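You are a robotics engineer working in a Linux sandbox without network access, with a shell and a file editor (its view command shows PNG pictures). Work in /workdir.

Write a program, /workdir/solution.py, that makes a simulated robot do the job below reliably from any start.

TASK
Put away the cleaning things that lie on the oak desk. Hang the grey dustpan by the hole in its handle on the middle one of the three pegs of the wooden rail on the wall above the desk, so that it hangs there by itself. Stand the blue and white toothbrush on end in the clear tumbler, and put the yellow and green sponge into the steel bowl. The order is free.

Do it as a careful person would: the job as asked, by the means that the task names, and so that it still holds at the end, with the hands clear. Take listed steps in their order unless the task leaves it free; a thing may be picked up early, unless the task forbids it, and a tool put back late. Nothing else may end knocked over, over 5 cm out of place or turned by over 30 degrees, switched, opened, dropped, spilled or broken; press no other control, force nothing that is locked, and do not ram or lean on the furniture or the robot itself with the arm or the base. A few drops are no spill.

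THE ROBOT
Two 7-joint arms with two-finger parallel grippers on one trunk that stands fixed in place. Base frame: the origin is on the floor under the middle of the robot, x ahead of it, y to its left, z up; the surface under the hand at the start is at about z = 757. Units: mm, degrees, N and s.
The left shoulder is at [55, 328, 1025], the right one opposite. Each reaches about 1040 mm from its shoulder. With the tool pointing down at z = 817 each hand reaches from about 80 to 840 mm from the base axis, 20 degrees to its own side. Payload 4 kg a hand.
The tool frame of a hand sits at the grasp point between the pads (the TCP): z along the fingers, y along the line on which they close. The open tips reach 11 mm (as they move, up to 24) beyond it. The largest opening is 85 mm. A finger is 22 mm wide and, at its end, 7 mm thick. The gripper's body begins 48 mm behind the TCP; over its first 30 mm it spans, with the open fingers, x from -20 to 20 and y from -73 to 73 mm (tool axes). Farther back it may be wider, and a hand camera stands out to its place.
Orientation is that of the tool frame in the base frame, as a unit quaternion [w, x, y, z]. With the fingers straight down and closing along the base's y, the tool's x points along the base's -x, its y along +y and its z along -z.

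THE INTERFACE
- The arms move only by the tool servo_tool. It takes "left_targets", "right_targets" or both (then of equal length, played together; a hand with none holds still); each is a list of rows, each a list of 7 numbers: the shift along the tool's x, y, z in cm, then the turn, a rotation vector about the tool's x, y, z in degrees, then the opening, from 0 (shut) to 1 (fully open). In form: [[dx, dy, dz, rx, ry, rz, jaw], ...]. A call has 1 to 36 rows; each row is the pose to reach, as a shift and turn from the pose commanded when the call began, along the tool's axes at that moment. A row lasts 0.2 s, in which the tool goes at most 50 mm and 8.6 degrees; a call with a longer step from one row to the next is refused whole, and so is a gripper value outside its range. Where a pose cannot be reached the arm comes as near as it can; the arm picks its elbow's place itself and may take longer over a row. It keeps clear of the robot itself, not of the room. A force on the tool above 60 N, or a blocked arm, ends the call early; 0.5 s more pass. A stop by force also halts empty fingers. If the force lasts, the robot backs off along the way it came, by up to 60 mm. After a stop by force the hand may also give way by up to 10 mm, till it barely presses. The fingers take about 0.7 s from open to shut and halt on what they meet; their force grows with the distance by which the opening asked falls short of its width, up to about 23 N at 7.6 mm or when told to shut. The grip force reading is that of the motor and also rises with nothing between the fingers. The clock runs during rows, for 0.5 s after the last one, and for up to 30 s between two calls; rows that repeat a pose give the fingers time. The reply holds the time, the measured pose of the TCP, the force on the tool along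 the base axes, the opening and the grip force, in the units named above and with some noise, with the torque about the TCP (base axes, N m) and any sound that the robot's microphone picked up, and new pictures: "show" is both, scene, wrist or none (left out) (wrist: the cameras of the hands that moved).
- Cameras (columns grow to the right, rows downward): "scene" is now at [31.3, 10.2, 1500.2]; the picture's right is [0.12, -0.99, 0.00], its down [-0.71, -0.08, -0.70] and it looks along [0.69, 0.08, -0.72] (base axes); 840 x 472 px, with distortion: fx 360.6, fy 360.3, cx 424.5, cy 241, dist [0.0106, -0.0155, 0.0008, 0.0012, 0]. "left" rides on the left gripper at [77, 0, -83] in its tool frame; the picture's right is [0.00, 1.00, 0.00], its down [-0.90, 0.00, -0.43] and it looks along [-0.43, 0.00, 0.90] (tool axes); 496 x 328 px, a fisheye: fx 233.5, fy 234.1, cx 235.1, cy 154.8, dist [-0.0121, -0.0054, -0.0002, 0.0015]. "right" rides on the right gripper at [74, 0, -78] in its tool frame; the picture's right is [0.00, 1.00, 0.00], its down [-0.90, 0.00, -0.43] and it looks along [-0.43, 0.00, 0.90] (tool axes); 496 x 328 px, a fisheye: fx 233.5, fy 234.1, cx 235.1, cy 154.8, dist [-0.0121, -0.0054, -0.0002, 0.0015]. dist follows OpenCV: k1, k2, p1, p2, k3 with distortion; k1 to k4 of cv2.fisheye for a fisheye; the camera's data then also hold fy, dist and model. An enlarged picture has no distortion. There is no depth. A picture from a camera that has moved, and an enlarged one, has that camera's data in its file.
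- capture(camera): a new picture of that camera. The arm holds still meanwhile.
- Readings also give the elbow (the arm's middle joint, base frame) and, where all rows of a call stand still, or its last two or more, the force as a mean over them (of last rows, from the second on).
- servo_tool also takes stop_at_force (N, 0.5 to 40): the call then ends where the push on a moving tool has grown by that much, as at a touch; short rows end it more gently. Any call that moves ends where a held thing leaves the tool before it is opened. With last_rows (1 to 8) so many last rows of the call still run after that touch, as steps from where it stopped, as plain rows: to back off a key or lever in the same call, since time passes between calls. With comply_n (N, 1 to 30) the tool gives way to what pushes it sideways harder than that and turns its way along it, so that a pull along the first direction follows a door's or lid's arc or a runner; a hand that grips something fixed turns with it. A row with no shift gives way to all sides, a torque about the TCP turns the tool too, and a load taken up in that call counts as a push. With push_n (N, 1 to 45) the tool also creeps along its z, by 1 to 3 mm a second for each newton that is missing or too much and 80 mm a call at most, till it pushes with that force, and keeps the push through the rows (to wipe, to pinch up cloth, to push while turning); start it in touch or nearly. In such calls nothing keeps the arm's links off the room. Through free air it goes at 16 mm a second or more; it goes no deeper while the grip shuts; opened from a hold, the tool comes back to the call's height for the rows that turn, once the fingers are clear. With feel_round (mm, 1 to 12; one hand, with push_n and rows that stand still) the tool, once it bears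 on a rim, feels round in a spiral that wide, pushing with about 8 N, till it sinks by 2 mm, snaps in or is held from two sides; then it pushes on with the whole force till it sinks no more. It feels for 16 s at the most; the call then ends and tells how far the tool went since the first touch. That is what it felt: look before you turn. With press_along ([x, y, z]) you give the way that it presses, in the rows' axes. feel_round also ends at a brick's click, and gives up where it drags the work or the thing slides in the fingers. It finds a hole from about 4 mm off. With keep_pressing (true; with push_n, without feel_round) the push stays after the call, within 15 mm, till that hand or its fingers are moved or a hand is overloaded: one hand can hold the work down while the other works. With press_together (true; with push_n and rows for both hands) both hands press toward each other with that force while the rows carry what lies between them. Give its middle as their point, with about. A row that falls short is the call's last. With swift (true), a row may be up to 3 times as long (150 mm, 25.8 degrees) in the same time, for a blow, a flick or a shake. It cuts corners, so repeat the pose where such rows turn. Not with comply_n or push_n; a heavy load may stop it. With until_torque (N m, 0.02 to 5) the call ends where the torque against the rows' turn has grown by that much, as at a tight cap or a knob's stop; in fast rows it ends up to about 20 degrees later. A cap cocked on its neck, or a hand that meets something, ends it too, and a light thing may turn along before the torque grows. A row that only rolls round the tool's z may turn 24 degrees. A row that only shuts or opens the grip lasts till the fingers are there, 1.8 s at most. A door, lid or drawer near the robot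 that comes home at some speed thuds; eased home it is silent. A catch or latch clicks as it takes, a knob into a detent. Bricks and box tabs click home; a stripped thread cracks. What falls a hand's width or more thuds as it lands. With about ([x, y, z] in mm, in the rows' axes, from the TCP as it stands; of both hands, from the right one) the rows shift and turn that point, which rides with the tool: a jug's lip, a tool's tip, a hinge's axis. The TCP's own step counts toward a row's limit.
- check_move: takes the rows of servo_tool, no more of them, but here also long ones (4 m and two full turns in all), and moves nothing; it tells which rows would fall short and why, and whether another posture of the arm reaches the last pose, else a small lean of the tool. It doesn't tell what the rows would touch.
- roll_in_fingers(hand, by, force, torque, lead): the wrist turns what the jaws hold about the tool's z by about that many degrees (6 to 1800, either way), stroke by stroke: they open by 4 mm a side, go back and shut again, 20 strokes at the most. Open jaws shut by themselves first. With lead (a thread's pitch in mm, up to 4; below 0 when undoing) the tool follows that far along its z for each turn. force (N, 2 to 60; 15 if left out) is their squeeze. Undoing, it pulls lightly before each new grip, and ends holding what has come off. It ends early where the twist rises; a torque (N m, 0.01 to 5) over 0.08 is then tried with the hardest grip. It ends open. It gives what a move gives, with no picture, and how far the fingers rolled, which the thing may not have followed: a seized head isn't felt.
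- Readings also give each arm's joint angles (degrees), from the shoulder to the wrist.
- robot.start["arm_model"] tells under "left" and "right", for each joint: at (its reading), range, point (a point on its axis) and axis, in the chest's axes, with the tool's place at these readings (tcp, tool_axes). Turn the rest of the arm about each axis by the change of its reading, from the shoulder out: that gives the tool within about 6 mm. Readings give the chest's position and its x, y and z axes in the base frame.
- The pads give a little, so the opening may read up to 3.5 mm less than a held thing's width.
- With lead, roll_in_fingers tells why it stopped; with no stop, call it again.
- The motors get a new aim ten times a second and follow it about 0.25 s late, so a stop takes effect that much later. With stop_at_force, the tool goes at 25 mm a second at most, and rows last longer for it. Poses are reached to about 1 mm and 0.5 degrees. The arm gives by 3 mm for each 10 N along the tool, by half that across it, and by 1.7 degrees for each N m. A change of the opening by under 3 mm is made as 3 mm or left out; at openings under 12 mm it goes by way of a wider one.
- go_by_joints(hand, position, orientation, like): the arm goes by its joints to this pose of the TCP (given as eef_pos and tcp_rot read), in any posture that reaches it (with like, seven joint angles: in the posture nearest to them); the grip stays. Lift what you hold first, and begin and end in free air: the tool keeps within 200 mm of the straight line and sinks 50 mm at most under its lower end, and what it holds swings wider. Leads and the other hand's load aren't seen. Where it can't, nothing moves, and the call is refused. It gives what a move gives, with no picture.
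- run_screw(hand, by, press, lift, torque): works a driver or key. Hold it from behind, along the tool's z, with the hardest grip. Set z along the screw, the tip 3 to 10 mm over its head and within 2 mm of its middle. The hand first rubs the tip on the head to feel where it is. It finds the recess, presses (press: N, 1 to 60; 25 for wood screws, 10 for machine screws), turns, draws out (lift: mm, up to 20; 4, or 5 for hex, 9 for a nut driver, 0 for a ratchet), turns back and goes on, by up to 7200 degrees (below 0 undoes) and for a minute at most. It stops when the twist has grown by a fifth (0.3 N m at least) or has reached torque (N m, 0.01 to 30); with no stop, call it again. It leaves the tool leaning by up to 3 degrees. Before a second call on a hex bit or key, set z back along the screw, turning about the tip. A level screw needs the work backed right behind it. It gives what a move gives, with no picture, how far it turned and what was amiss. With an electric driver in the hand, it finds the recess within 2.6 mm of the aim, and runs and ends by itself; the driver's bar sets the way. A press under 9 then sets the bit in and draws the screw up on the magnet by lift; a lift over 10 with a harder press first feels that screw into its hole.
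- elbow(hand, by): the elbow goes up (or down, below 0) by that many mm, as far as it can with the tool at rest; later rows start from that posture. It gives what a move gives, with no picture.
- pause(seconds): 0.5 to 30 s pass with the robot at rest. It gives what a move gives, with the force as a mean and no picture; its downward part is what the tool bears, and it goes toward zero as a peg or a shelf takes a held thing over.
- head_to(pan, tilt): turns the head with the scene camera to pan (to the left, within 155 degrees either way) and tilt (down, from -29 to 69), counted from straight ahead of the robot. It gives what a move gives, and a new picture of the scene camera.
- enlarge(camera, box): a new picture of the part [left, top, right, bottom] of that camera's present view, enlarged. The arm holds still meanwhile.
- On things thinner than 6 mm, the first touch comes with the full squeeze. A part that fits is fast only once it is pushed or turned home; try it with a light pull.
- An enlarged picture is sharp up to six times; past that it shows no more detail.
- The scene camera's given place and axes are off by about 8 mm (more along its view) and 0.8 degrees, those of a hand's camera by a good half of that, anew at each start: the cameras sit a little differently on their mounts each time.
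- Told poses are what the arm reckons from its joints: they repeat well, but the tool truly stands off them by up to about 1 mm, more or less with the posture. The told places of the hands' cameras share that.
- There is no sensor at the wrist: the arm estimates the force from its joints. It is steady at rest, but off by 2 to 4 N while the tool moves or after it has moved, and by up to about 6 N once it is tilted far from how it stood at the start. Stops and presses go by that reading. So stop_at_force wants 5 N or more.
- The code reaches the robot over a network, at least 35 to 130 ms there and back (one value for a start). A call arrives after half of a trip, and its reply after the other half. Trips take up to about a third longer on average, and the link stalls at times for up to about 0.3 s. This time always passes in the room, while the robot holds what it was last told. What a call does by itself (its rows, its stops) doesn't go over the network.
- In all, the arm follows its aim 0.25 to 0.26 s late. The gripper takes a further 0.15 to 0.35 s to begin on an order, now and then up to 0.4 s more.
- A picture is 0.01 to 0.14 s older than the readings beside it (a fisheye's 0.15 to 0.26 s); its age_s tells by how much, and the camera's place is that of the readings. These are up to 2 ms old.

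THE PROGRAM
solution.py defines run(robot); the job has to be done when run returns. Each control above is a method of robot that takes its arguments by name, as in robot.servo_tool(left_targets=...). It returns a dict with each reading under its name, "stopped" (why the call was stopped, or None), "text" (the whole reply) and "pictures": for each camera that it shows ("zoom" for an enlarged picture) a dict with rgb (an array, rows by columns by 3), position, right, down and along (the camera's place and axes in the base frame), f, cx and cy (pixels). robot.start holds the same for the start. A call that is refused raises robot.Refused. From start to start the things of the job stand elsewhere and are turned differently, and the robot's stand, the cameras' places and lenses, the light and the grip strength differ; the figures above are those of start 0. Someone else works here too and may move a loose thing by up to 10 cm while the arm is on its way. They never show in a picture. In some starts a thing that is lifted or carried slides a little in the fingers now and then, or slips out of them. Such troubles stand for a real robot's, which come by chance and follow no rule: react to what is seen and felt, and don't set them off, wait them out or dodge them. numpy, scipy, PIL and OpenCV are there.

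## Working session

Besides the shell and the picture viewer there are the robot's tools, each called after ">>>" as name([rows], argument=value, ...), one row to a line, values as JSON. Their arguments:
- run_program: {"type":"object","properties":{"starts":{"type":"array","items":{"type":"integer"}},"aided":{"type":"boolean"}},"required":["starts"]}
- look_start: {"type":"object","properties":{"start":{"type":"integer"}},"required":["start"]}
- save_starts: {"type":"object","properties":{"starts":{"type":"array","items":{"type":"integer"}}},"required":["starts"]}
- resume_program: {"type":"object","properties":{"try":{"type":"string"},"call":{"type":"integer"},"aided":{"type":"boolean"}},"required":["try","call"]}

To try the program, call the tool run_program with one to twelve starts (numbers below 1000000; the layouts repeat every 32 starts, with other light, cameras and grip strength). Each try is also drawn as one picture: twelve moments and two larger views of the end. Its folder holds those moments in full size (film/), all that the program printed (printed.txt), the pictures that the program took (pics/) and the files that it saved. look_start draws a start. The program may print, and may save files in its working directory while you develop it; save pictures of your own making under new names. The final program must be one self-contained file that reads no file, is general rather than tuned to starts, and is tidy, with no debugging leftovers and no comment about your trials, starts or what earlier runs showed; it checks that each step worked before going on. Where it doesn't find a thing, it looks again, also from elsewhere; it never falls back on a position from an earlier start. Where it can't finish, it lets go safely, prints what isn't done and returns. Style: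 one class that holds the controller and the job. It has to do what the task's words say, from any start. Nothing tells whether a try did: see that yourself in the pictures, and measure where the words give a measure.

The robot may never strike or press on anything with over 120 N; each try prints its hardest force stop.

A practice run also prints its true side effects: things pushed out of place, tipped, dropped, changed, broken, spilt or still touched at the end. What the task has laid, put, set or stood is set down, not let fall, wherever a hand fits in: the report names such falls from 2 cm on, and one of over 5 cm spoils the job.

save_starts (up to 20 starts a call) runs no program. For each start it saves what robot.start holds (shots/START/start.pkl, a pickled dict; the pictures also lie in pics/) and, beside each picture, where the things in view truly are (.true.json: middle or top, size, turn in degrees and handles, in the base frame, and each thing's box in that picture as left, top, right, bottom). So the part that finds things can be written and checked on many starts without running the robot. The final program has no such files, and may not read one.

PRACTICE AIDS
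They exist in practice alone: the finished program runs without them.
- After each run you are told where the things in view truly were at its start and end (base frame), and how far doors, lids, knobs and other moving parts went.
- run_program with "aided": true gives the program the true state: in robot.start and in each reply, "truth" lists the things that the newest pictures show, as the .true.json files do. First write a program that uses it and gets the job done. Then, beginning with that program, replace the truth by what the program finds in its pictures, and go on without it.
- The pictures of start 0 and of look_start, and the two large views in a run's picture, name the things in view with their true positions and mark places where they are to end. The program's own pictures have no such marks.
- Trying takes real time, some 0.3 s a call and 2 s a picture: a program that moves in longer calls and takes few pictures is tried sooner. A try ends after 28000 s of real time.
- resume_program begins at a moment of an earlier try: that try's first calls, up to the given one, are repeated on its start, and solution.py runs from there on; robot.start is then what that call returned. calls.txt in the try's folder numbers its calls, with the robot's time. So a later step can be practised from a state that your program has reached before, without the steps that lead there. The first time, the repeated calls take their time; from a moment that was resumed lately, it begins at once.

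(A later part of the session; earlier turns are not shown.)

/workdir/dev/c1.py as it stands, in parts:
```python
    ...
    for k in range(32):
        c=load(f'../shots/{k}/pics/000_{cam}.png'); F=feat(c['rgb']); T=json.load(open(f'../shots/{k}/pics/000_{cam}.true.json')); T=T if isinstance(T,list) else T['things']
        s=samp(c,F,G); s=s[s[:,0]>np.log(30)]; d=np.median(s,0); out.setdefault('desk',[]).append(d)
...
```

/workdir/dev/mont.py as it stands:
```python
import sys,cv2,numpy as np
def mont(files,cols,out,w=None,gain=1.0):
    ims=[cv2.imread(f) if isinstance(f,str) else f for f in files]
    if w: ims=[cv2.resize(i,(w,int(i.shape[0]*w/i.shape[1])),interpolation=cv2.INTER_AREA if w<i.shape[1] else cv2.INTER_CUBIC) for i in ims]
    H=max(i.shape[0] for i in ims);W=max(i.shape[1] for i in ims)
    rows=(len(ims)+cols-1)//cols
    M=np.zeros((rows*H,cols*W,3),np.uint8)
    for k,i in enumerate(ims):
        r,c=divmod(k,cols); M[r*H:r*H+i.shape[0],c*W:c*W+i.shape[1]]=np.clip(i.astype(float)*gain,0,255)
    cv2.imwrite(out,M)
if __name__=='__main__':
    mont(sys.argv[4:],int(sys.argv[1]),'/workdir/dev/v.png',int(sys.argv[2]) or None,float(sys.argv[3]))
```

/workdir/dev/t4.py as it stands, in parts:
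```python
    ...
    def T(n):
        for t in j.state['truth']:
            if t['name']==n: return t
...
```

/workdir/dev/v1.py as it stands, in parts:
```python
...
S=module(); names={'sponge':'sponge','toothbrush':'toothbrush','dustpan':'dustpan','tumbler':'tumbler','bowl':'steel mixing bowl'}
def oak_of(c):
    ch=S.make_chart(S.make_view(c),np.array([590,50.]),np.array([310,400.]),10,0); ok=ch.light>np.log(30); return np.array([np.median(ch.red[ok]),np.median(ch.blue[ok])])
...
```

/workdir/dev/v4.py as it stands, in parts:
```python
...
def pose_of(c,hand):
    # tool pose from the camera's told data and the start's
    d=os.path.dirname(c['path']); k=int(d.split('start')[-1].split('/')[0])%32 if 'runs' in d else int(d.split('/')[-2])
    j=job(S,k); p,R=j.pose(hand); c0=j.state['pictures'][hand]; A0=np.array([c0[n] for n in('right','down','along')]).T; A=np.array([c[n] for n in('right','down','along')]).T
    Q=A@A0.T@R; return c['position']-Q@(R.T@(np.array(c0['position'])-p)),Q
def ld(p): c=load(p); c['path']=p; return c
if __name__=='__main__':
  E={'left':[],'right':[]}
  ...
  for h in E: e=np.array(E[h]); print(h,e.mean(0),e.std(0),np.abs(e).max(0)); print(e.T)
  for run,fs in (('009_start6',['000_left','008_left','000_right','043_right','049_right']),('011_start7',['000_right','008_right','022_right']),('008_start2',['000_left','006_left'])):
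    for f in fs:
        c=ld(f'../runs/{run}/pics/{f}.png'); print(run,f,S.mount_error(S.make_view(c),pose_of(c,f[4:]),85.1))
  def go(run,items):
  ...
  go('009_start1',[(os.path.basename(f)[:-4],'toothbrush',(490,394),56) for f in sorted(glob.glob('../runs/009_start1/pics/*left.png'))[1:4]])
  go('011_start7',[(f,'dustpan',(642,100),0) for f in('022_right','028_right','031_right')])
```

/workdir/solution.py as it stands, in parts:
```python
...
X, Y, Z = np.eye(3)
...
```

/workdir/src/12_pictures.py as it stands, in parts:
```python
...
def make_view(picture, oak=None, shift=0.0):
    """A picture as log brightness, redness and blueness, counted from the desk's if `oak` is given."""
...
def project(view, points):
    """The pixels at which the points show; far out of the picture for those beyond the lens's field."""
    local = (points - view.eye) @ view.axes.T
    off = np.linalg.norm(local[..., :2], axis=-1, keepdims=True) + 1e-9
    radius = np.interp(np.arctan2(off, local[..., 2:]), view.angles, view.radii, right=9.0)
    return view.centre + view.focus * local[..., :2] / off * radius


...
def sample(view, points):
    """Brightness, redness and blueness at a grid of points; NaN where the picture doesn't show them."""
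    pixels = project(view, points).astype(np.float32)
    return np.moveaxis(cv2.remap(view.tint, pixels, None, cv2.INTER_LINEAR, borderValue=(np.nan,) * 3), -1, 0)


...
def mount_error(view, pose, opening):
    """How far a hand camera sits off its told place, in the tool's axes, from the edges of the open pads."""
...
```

```bash
cd /workdir; d=runs/011_start6/pics; ls $d | grep png | tr '\n' ' '; python3 dev/mont.py 4 496 1.3 $(ls $d/*right.png | sed -n '8,14p') $(ls $d/*zoom.png) $d/003_scene.png
```

```text
000_left.png 000_right.png 000_scene.png 004_scene.png 005_scene.png 009_left.png 011_left.png 015_left.png 017_left.png 020_left.png 025_scene.png 028_right.png 030_right.png 031_zoom.png 033_right.png 034_zoom.png 036_scene.png 042_right.png 044_right.png 048_right.png 050_right.png 054_right.png 057_scene.png 060_right.png 061_scene.png 063_right.png 065_right.png 066_zoom.png 068_right.png 069_zoom.png [ WARN:0@0.062] global loadsave.cpp:275 findDecoder imread_('runs/011_start6/pics/003_scene.png'): can't open/read file: check file path/integrity
Traceback (most recent call last):
  File "/workdir/dev/mont.py", line 12, in <module>
    mont(sys.argv[4:],int(sys.argv[1]),'/workdir/dev/v.png',int(sys.argv[2]) or None,float(sys.argv[3]))
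    ~~~~^^^^^^^^^^^^^^^^^^^^^^^^^^^^^^^^^^^^^^^^^^^^^^^^^^^^^^^^^^^^^^^^^^^^^^^^^^^^^^^^^^^^^^^^^^^^^^^^
  File "/workdir/dev/mont.py", line 4, in mont
    if w: ims=[cv2.resize(i,(w,int(i.shape[0]*w/i.shape[1])),interpolation=cv2.INTER_AREA if w<i.shape[1] else cv2.INTER_CUBIC) for i in ims]
                                   ^^^^^^^
AttributeError: 'NoneType' object has no attribute 'shape'
```

View /workdir/dev/v.png

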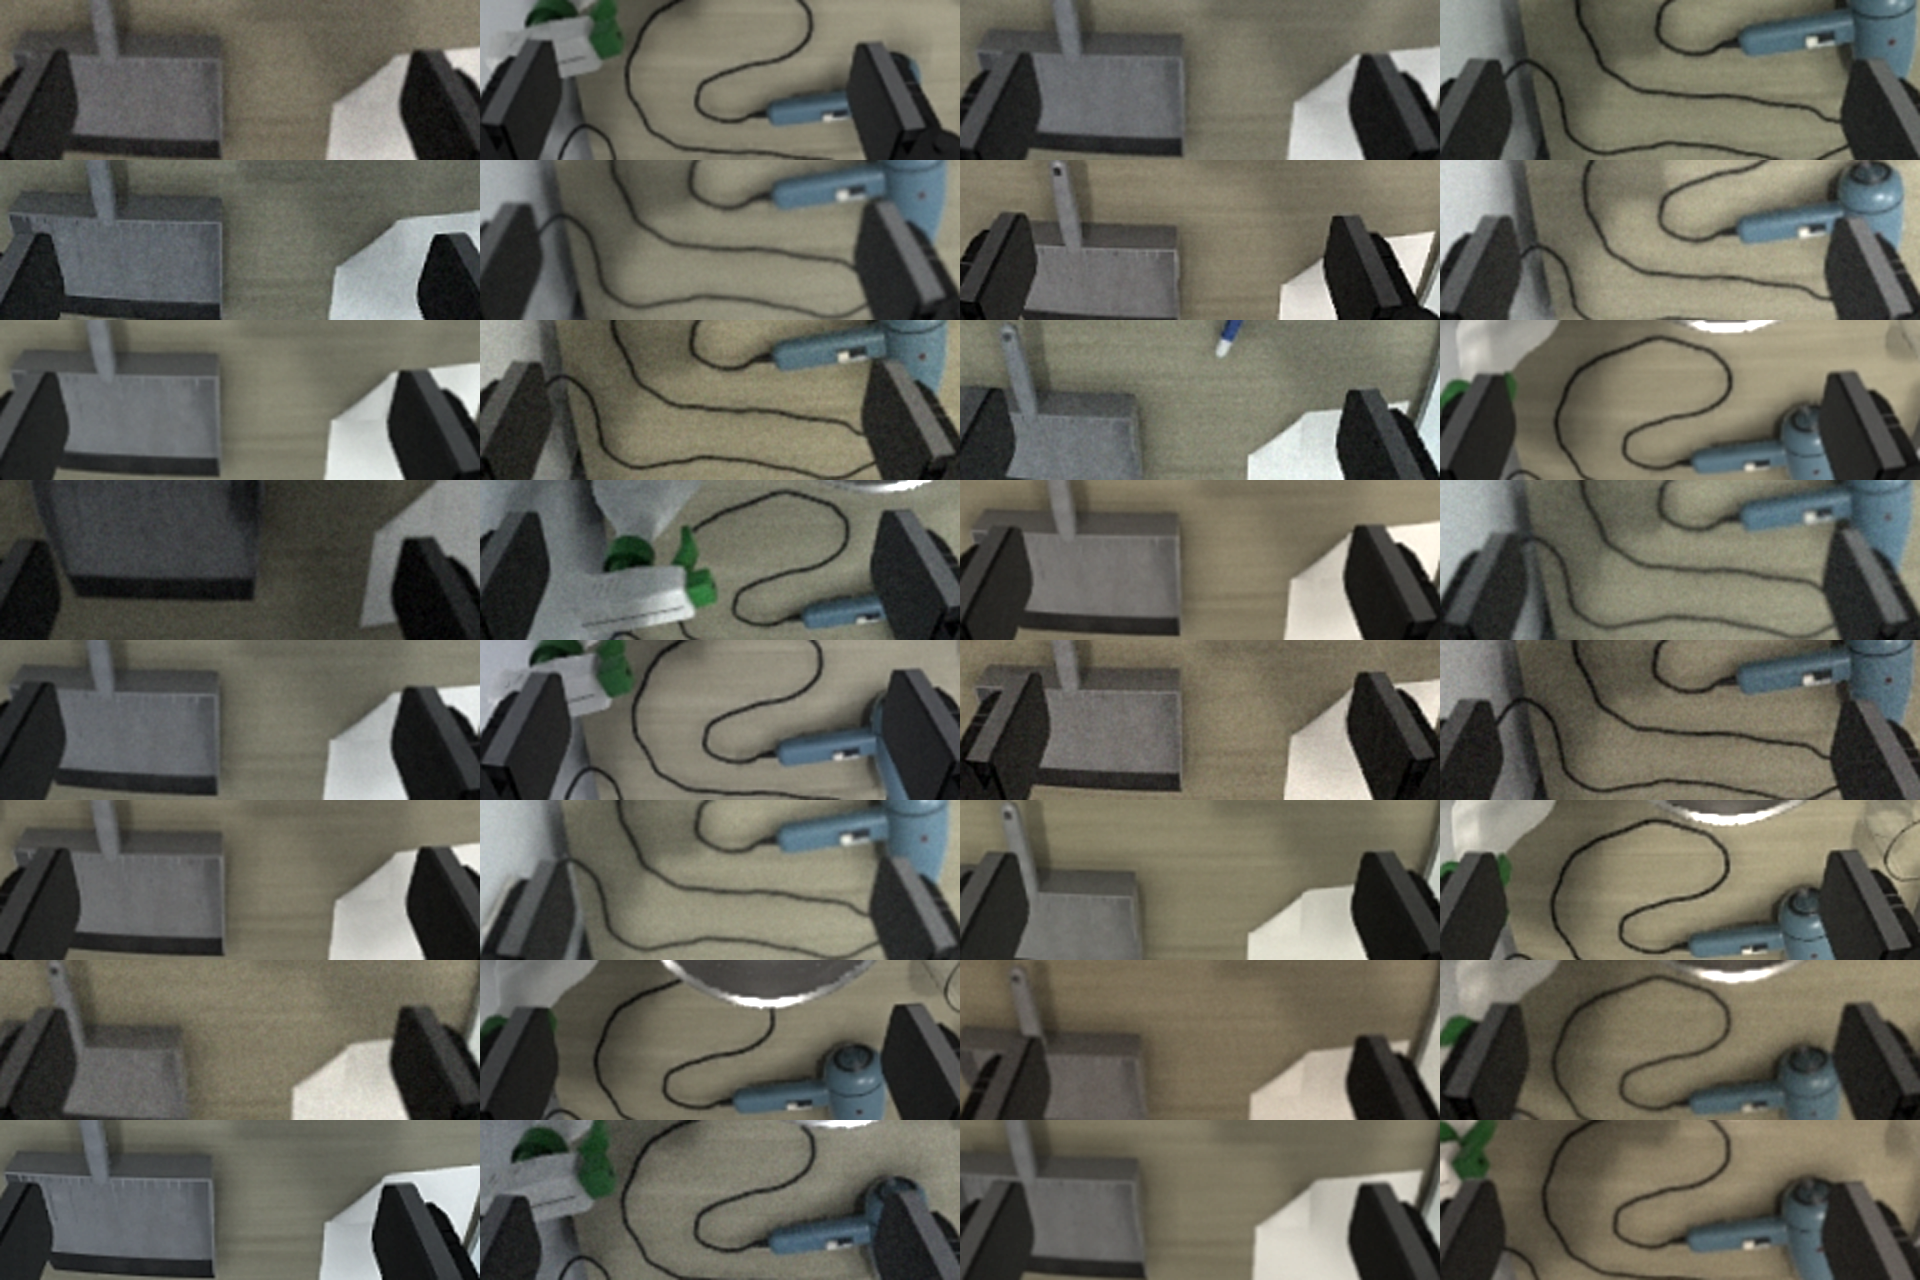

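```bash
cd /workdir; d=runs/011_start6/pics; python3 dev/mont.py 3 440 1.2 $d/050_right.png $d/054_right.png $d/065_right.png $d/066_zoom.png $d/069_zoom.png $d/004_scene.png
```

```text
(no output)
```

View /workdir/dev/v.png

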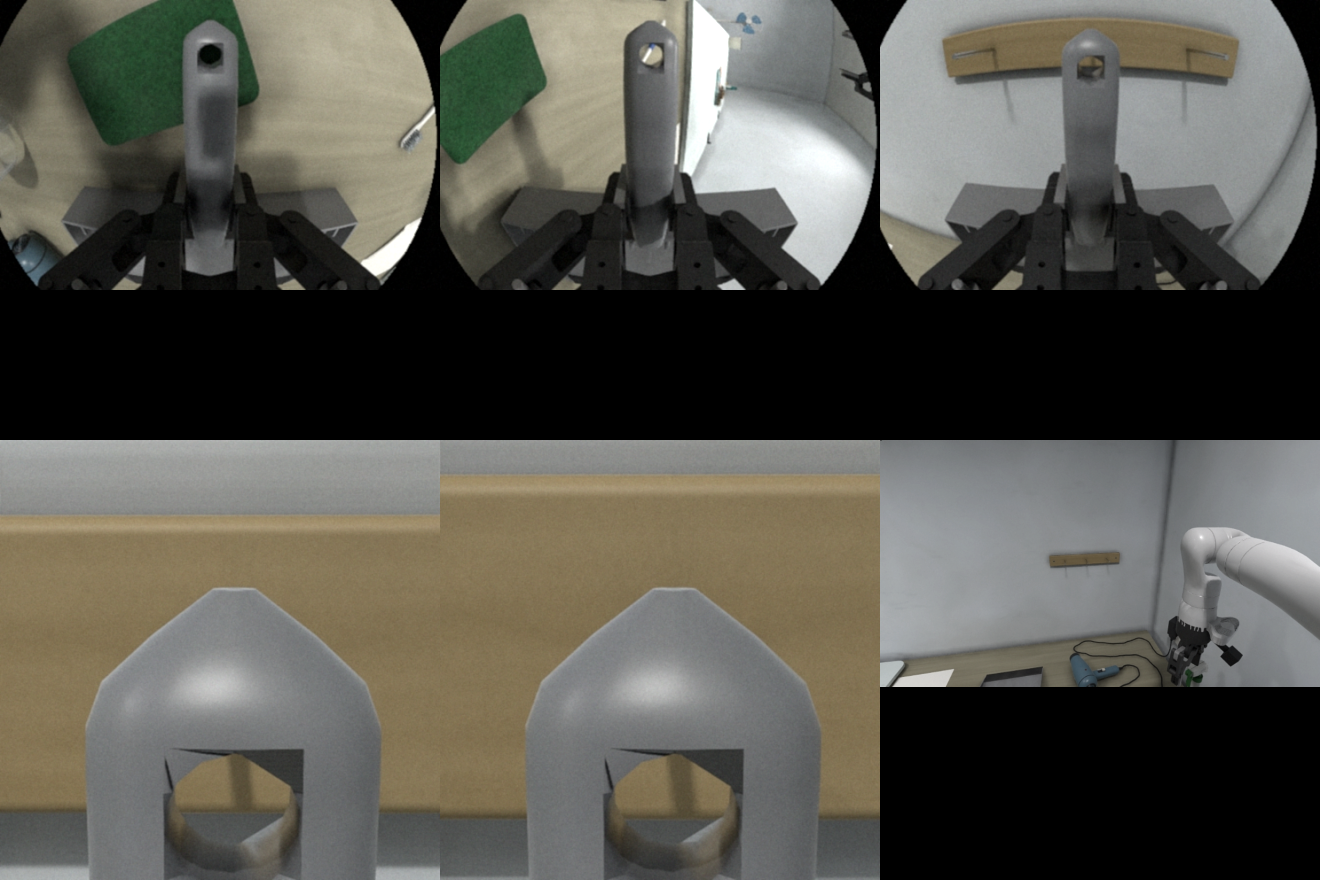

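```bash
cd /workdir/dev; cat > h1.py <<'EOF'
from v4 import *
from mont import mont
def vw(run,f,cam='right'):
    p=f'../runs/{run}/pics/'; c=ld(p+f+'.png'); c0=ld(p+f'000_{cam}.png'); e=S.mount_error(S.make_view(c0),pose_of(c0,cam),85.2); pose=pose_of(c,cam)
    return c,S.make_view(c,oak_of(c0),pose[1]@e),pose
if __name__=='__main__':
  ims=[]
  for run,f in (('011_start7','031_right'),('011_start7','046_right'),('011_start7','047_zoom'),('011_start6','050_right'),('011_start6','065_right'),('011_start6','066_zoom')):
    c,v,pose=vw(run,f); s=0.125; ys,xs=np.meshgrid(np.arange(-18,18,s),np.arange(98,0,-s)); P=pose[0]+np.dstack([xs,ys,np.full_like(xs,-0.5)])@pose[1].T
    uv=S.project(v,P).astype(np.float32); im=cv2.remap(c['rgb'][...,::-1].copy(),uv,None,cv2.INTER_CUBIC)
    for x in range(0,98,5):
        r=int((98-x)/s); cv2.line(im,(0,r),(10,r),(0,0,255)); cv2.putText(im,str(x),(12,r+4),0,0.4,(0,0,255))
        for y in (-10,0,10): cv2.circle(im,(int((y+18)/s),r),1,(0,255,255),-1)
    ims.append(im)
    L=S.sample(v,P); g=np.sqrt(sum(cv2.Sobel(cv2.GaussianBlur(np.nan_to_num(l),(0,0),2),-1,1,0)**2 for l in L))
    out=[]
    for x in (87,85,83,81,79,77,75,70,65,60,50,40,30,20):
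        r=int((98-x)/s); row=g[r-2:r+3].mean(0); lo=0 if x>80 else 8; Y=ys[0]
        a=Y[np.argmax(row*((Y<-lo)&(Y>-14)))]; b=Y[np.argmax(row*((Y>lo)&(Y<14)))]; out.append('%d:%.1f(%.1f)'%(x,(b-a)/2,(a+b)/2))
    print(run,f,pose[1].T@(v.eye-pose[0]),*out)
  mont(ims,6,'v.png',None,1.3)
EOF
python3 h1.py
```

```text
011_start7 031_right [ 79.8  -0.7 -79.7] 87:5.1(0.8) 85:8.0(0.8) 83:9.3(1.1) 81:10.1(1.0) 79:10.3(0.9) 77:10.4(0.9) 75:9.8(1.6) 70:10.6(0.9) 65:10.8(0.9) 60:10.8(0.7) 50:11.1(0.8) 40:11.3(0.7) 30:11.4(0.6) 20:11.5(0.4)
011_start7 046_right [ 79.9  -0.7 -79.8] 87:5.1(1.0) 85:7.8(0.8) 83:9.6(0.9) 81:10.2(0.9) 79:10.4(0.9) 77:10.4(0.9) 75:10.6(0.8) 70:10.9(1.0) 65:10.6(0.9) 60:10.8(0.8) 50:10.8(0.8) 40:10.9(0.7) 30:11.1(0.6) 20:10.6(0.6)
011_start7 047_zoom [ 79.9  -0.7 -79.8] 87:4.8(1.1) 85:7.4(1.1) 83:9.4(1.1) 81:10.2(1.1) 79:10.4(1.2) 77:10.5(1.1) 75:10.6(1.2) 70:10.8(1.1) 65:0.0(-18.0) 60:0.0(-18.0) 50:0.0(-18.0) 40:0.0(-18.0) 30:0.0(-18.0) 20:0.0(-18.0)
011_start6 050_right [ 79.7  -0.6 -82.3] 87:9.1(2.8) 85:10.5(2.0) 83:11.6(1.6) 81:12.2(1.6) 79:10.8(0.0) 77:10.9(0.0) 75:10.9(-0.1) 70:11.1(-0.1) 65:11.3(-0.1) 60:11.3(-0.1) 50:11.4(-0.1) 40:10.6(-0.6) 30:11.2(-0.6) 20:11.6(-0.1)
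011_start6 065_right [ 79.7  -0.6 -82.3] 87:5.2(3.4) 85:4.2(-0.2) 83:6.9(0.1) 81:9.4(0.0) 79:10.6(0.1) 77:11.1(0.0) 75:11.4(0.0) 70:11.5(0.1) 65:11.3(0.1) 60:11.2(0.1) 50:11.3(0.1) 40:11.4(0.0) 30:11.4(0.1) 20:11.4(-0.5)
011_start6 066_zoom [ 79.7  -0.6 -82.3] 87:13.0(0.2) 85:3.6(0.3) 83:6.4(0.3) 81:8.9(0.3) 79:10.4(0.2) 77:11.1(0.2) 75:11.2(0.3) 70:11.4(0.3) 65:11.3(0.3) 60:0.0(-18.0) 50:0.0(-18.0) 40:0.0(-18.0) 30:0.0(-18.0) 20:0.0(-18.0)
```

View /workdir/dev/v.png

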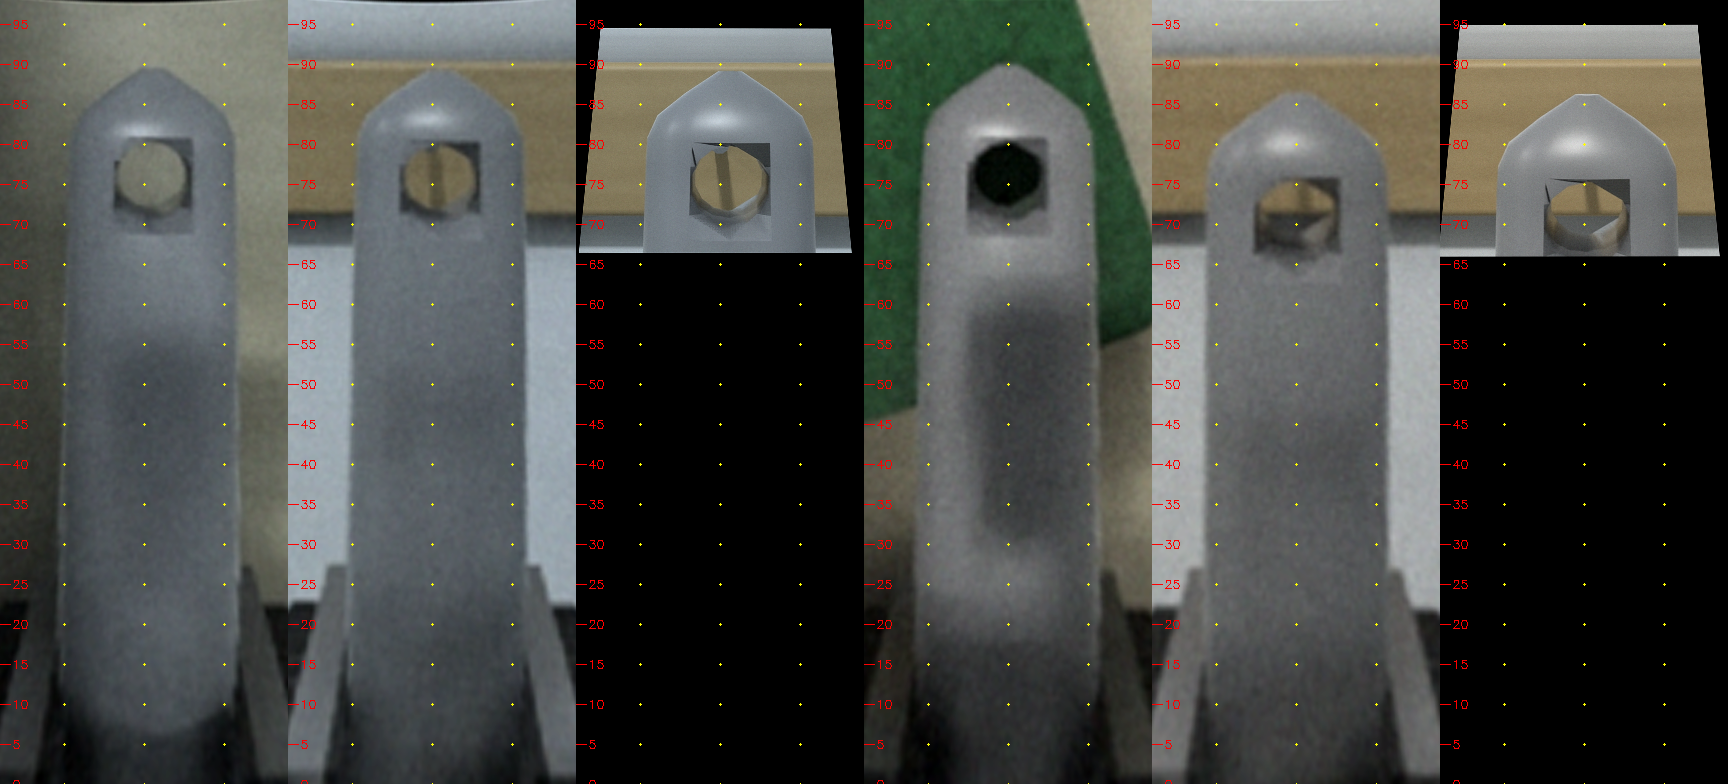

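```bash
cd /workdir && ls -la . src dev runs && cat src/10_head.py src/15_init.py
```

```text
.:
total 52
drwxr-xr-x  8 agent agent  4096 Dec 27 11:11 .
drwxr-xr-x 22 root  root   4096 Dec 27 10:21 ..
drwxr-xr-x  2 agent agent  4096 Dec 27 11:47 dev
drwxr-xr-x  2 agent agent  4096 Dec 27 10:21 pics
drwxr-xr-x 15 agent agent  4096 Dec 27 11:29 runs
drwxr-xr-x 34 agent agent  4096 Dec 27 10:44 shots
-rw-r--r--  1 agent agent 18305 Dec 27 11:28 solution.py
drwxr-xr-x  2 agent agent  4096 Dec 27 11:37 src
drwxr-xr-x  3 agent agent  4096 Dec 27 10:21 start0

dev:
total 17220
drwxr-xr-x 2 agent agent    4096 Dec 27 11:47 .
drwxr-xr-x 8 agent agent    4096 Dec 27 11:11 ..
-rw-r--r-- 1 agent agent    1983 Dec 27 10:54 a1.py
-rw-r--r-- 1 agent agent    1118 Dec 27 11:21 a2.py
-rw-r--r-- 1 agent agent    1528 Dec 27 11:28 a3.py
-rw-r--r-- 1 agent agent    1910 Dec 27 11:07 aik.py
-rw-r--r-- 1 agent agent    5906 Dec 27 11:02 base.py
-rw-r--r-- 1 agent agent    2131 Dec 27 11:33 c1.py
-rw-r--r-- 1 agent agent    1447 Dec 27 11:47 h1.py
-rw-r--r-- 1 agent agent    2074 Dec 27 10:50 kin.py
-rw-r--r-- 1 agent agent 3860648 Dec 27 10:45 m0.png
-rw-r--r-- 1 agent agent 4268240 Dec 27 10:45 m1.png
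-rw-r--r-- 1 agent agent 4012300 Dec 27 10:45 m2.png
-rw-r--r-- 1 agent agent 4137093 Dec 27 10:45 m3.png
-rw-r--r-- 1 agent agent     709 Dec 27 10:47 mont.py
-rw-r--r-- 1 agent agent     851 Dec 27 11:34 o1.py
-rw-r--r-- 1 agent agent     640 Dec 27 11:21 off.py
-rw-r--r-- 1 agent agent     909 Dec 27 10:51 t1.py
-rw-r--r-- 1 agent agent    1590 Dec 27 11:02 t2.py
-rw-r--r-- 1 agent agent    3021 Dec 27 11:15 t3.py
-rw-r--r-- 1 agent agent    2989 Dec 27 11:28 t4.py
-rw-r--r-- 1 agent agent   34952 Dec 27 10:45 truth.txt
-rw-r--r-- 1 agent agent 1208323 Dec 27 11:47 v.png
-rw-r--r-- 1 agent agent    1395 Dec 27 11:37 v1.py
-rw-r--r-- 1 agent agent     562 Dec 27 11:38 v2.py
-rw-r--r-- 1 agent agent    1109 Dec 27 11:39 v3.py
-rw-r--r-- 1 agent agent    2405 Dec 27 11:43 v4.py
-rw-r--r-- 1 agent agent    1414 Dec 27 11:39 vis.py

runs:
total 60
drwxr-xr-x 15 agent agent 4096 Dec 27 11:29 .
drwxr-xr-x  8 agent agent 4096 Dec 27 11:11 ..
drwxr-xr-x  3 agent agent 4096 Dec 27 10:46 003_start17
drwxr-xr-x  4 agent agent 4096 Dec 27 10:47 004_start0
drwxr-xr-x  4 agent agent 4096 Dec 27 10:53 005_start0
drwxr-xr-x  4 agent agent 4096 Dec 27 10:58 006_start7
drwxr-xr-x  4 agent agent 4096 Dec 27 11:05 007_start7
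drwxr-xr-x  4 agent agent 4096 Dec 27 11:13 008_start2
drwxr-xr-x  4 agent agent 4096 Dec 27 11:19 009_start1
drwxr-xr-x  4 agent agent 4096 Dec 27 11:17 009_start2
drwxr-xr-x  4 agent agent 4096 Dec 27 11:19 009_start6
drwxr-xr-x  4 agent agent 4096 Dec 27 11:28 010_start6
drwxr-xr-x  4 agent agent 4096 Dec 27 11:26 010_start7
drwxr-xr-x  4 agent agent 4096 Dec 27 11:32 011_start6
drwxr-xr-x  4 agent agent 4096 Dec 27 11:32 011_start7

src:
total 44
drwxr-xr-x 2 agent agent  4096 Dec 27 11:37 .
drwxr-xr-x 8 agent agent  4096 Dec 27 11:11 ..
-rw-r--r-- 1 agent agent  3680 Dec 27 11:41 10_head.py
-rw-r--r-- 1 agent agent 10889 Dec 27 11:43 12_pictures.py
-rw-r--r-- 1 agent agent   436 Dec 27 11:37 15_init.py
-rw-r--r-- 1 agent agent 12317 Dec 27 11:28 20_motion.py
"""Put the sponge into the bowl, stand the toothbrush in the tumbler and hang up the dustpan.

Lengths are mm and angles degrees, in the base frame. A pose is (position, rotation matrix).
"""
from collections import namedtuple
from itertools import product

import cv2
import numpy as np
from scipy import ndimage, optimize
from scipy.spatial.transform import Rotation

X, Y, Z = np.eye(3)
DESK = 757.0
DESK_MIDDLE, DESK_REACH = np.array([590.0, 60.0]), np.array([390.0, 640.0])

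# The arms: shoulders, lengths of upper arm, forearm and hand, and the sense of each joint.
SHOULDER = {"left": np.array([60.0, 329.0, 1025.0]), "right": np.array([60.0, -329.0, 1025.0])}
UPPER_ARM, FOREARM, HAND = 420.8, 314.4, 309.5
SENSE = {"left": np.array([-1, 1, 1, 1, 1, 1, 1]), "right": np.array([1, 1, -1, 1, -1, 1, -1])}
REST = {"left": np.array([400.0, 470.0, 1130.0]), "right": np.array([400.0, -310.0, 1130.0])}
FULL_OPENING = 85.0

# The things. The dustpan is measured from its hole, the toothbrush from the end of its handle.
SPONGE_SIZES = (90.0, 60.0, 32.0), (90.0, 32.0, 60.0)  # lying flat, or on its edge
BOWL_RADIUS, BOWL_HEIGHT = 119.0, 100.0
TUMBLER_RADIUS, TUMBLER_HEIGHT, TUMBLER_FLOOR = 38.5, 92.0, 10.0
BRUSH_BLUE, BRUSH_HEAD, BRUSH_LENGTH = (22.0, 92.0), 158.0, 190.0
PAN_TIP, PAN_BACK, PAN_LIP, PAN_HALF = -14.5, 112.0, 328.0, 122.0
HANDLE_HEIGHT, HANDLE_WIDTH = 49.0, 21.5
RAIL_LENGTH, RAIL_HEIGHT, RAIL_DEPTH = 316.0, 45.0, 16.0
PEG_LENGTH, PEG_WIDTH, PEG_RISE = 68.0, 3.6, 7.0

# A thing on the desk; a picture with its camera; a picture laid out on a level plane.
Thing = namedtuple("Thing", "xy heading size", defaults=(0.0, None))
View = namedtuple("View", "tint eye axes focus centre angles radii")
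Chart = namedtuple("Chart", "light red blue corner scale eye level")


def unit(vector):
    return np.asarray(vector, float) / np.linalg.norm(vector)


def turn(axis, degrees):
    return Rotation.from_rotvec(unit(axis) * np.radians(degrees)).as_matrix()


def towards(heading, dip=0.0):
    heading, dip = np.radians([heading, dip])
    return np.array([np.cos(heading) * np.cos(dip), np.sin(heading) * np.cos(dip), -np.sin(dip)])


def heading_of(vector):
    return np.degrees(np.arctan2(vector[1], vector[0]))


def wrap(degrees, period=360.0):
    return (degrees + period / 2) % period - period / 2


def aim(fingers, camera_side):
    """The tool's rotation with its z along `fingers` and its x toward `camera_side`."""
    z = unit(fingers)
    x = unit(camera_side - np.dot(camera_side, z) * z)
    return np.column_stack([x, np.cross(z, x), z])


def above_desk(xy, height):
    return np.array([xy[0], xy[1], DESK + height])


def raised(pose, by):
    return pose[0] + by * Z, pose[1]


def tip_reach(opening):
    """How far the finger tips stand beyond the TCP at this opening."""
    return 24.0 - 13.0 * (max(opening - 10.0, 0.0) / 75.0) ** 2


def block(xs, ys, zs):
    return np.array(list(product(xs, ys, zs)), float)


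def hoop(radius, height):
    return np.array([radius * towards(heading) + height * Z for heading in range(0, 360, 10)])


def rod(start, end, width, height):
    return np.array([(x, *(towards(h)[:2] * width / 2 + (0, height))) for x in (start, end) for h in range(0, 360, 45)])


def placed(points, thing):
    """Points given in a thing's own axes, in the base frame."""
    return points @ turn(Z, thing.heading).T + above_desk(thing.xy, 0)


PAN_BODY = np.vstack([block((PAN_BACK, PAN_BACK + 48), (-PAN_HALF, PAN_HALF), (0, 50)),
                      block((PAN_LIP,), (-PAN_HALF, PAN_HALF), (0, 4))])
PAN_HANDLE = np.vstack([rod(-5, PAN_BACK - 35, HANDLE_WIDTH, HANDLE_HEIGHT), rod(PAN_TIP, 0, 4, HANDLE_HEIGHT)])


class Tidier:
    """The controller and the job. A step that goes wrong raises RuntimeError and is begun anew."""

    def __init__(self, robot):
        self.robot = robot
        self.state = dict(robot.start)
        self.limits = np.array(robot.start["arm_model"]["left"]["range"], float)
        self.opening = {hand: FULL_OPENING for hand in SHOULDER}
        self.things = {}
        self.wall = 900.0
        self.done = set()
```

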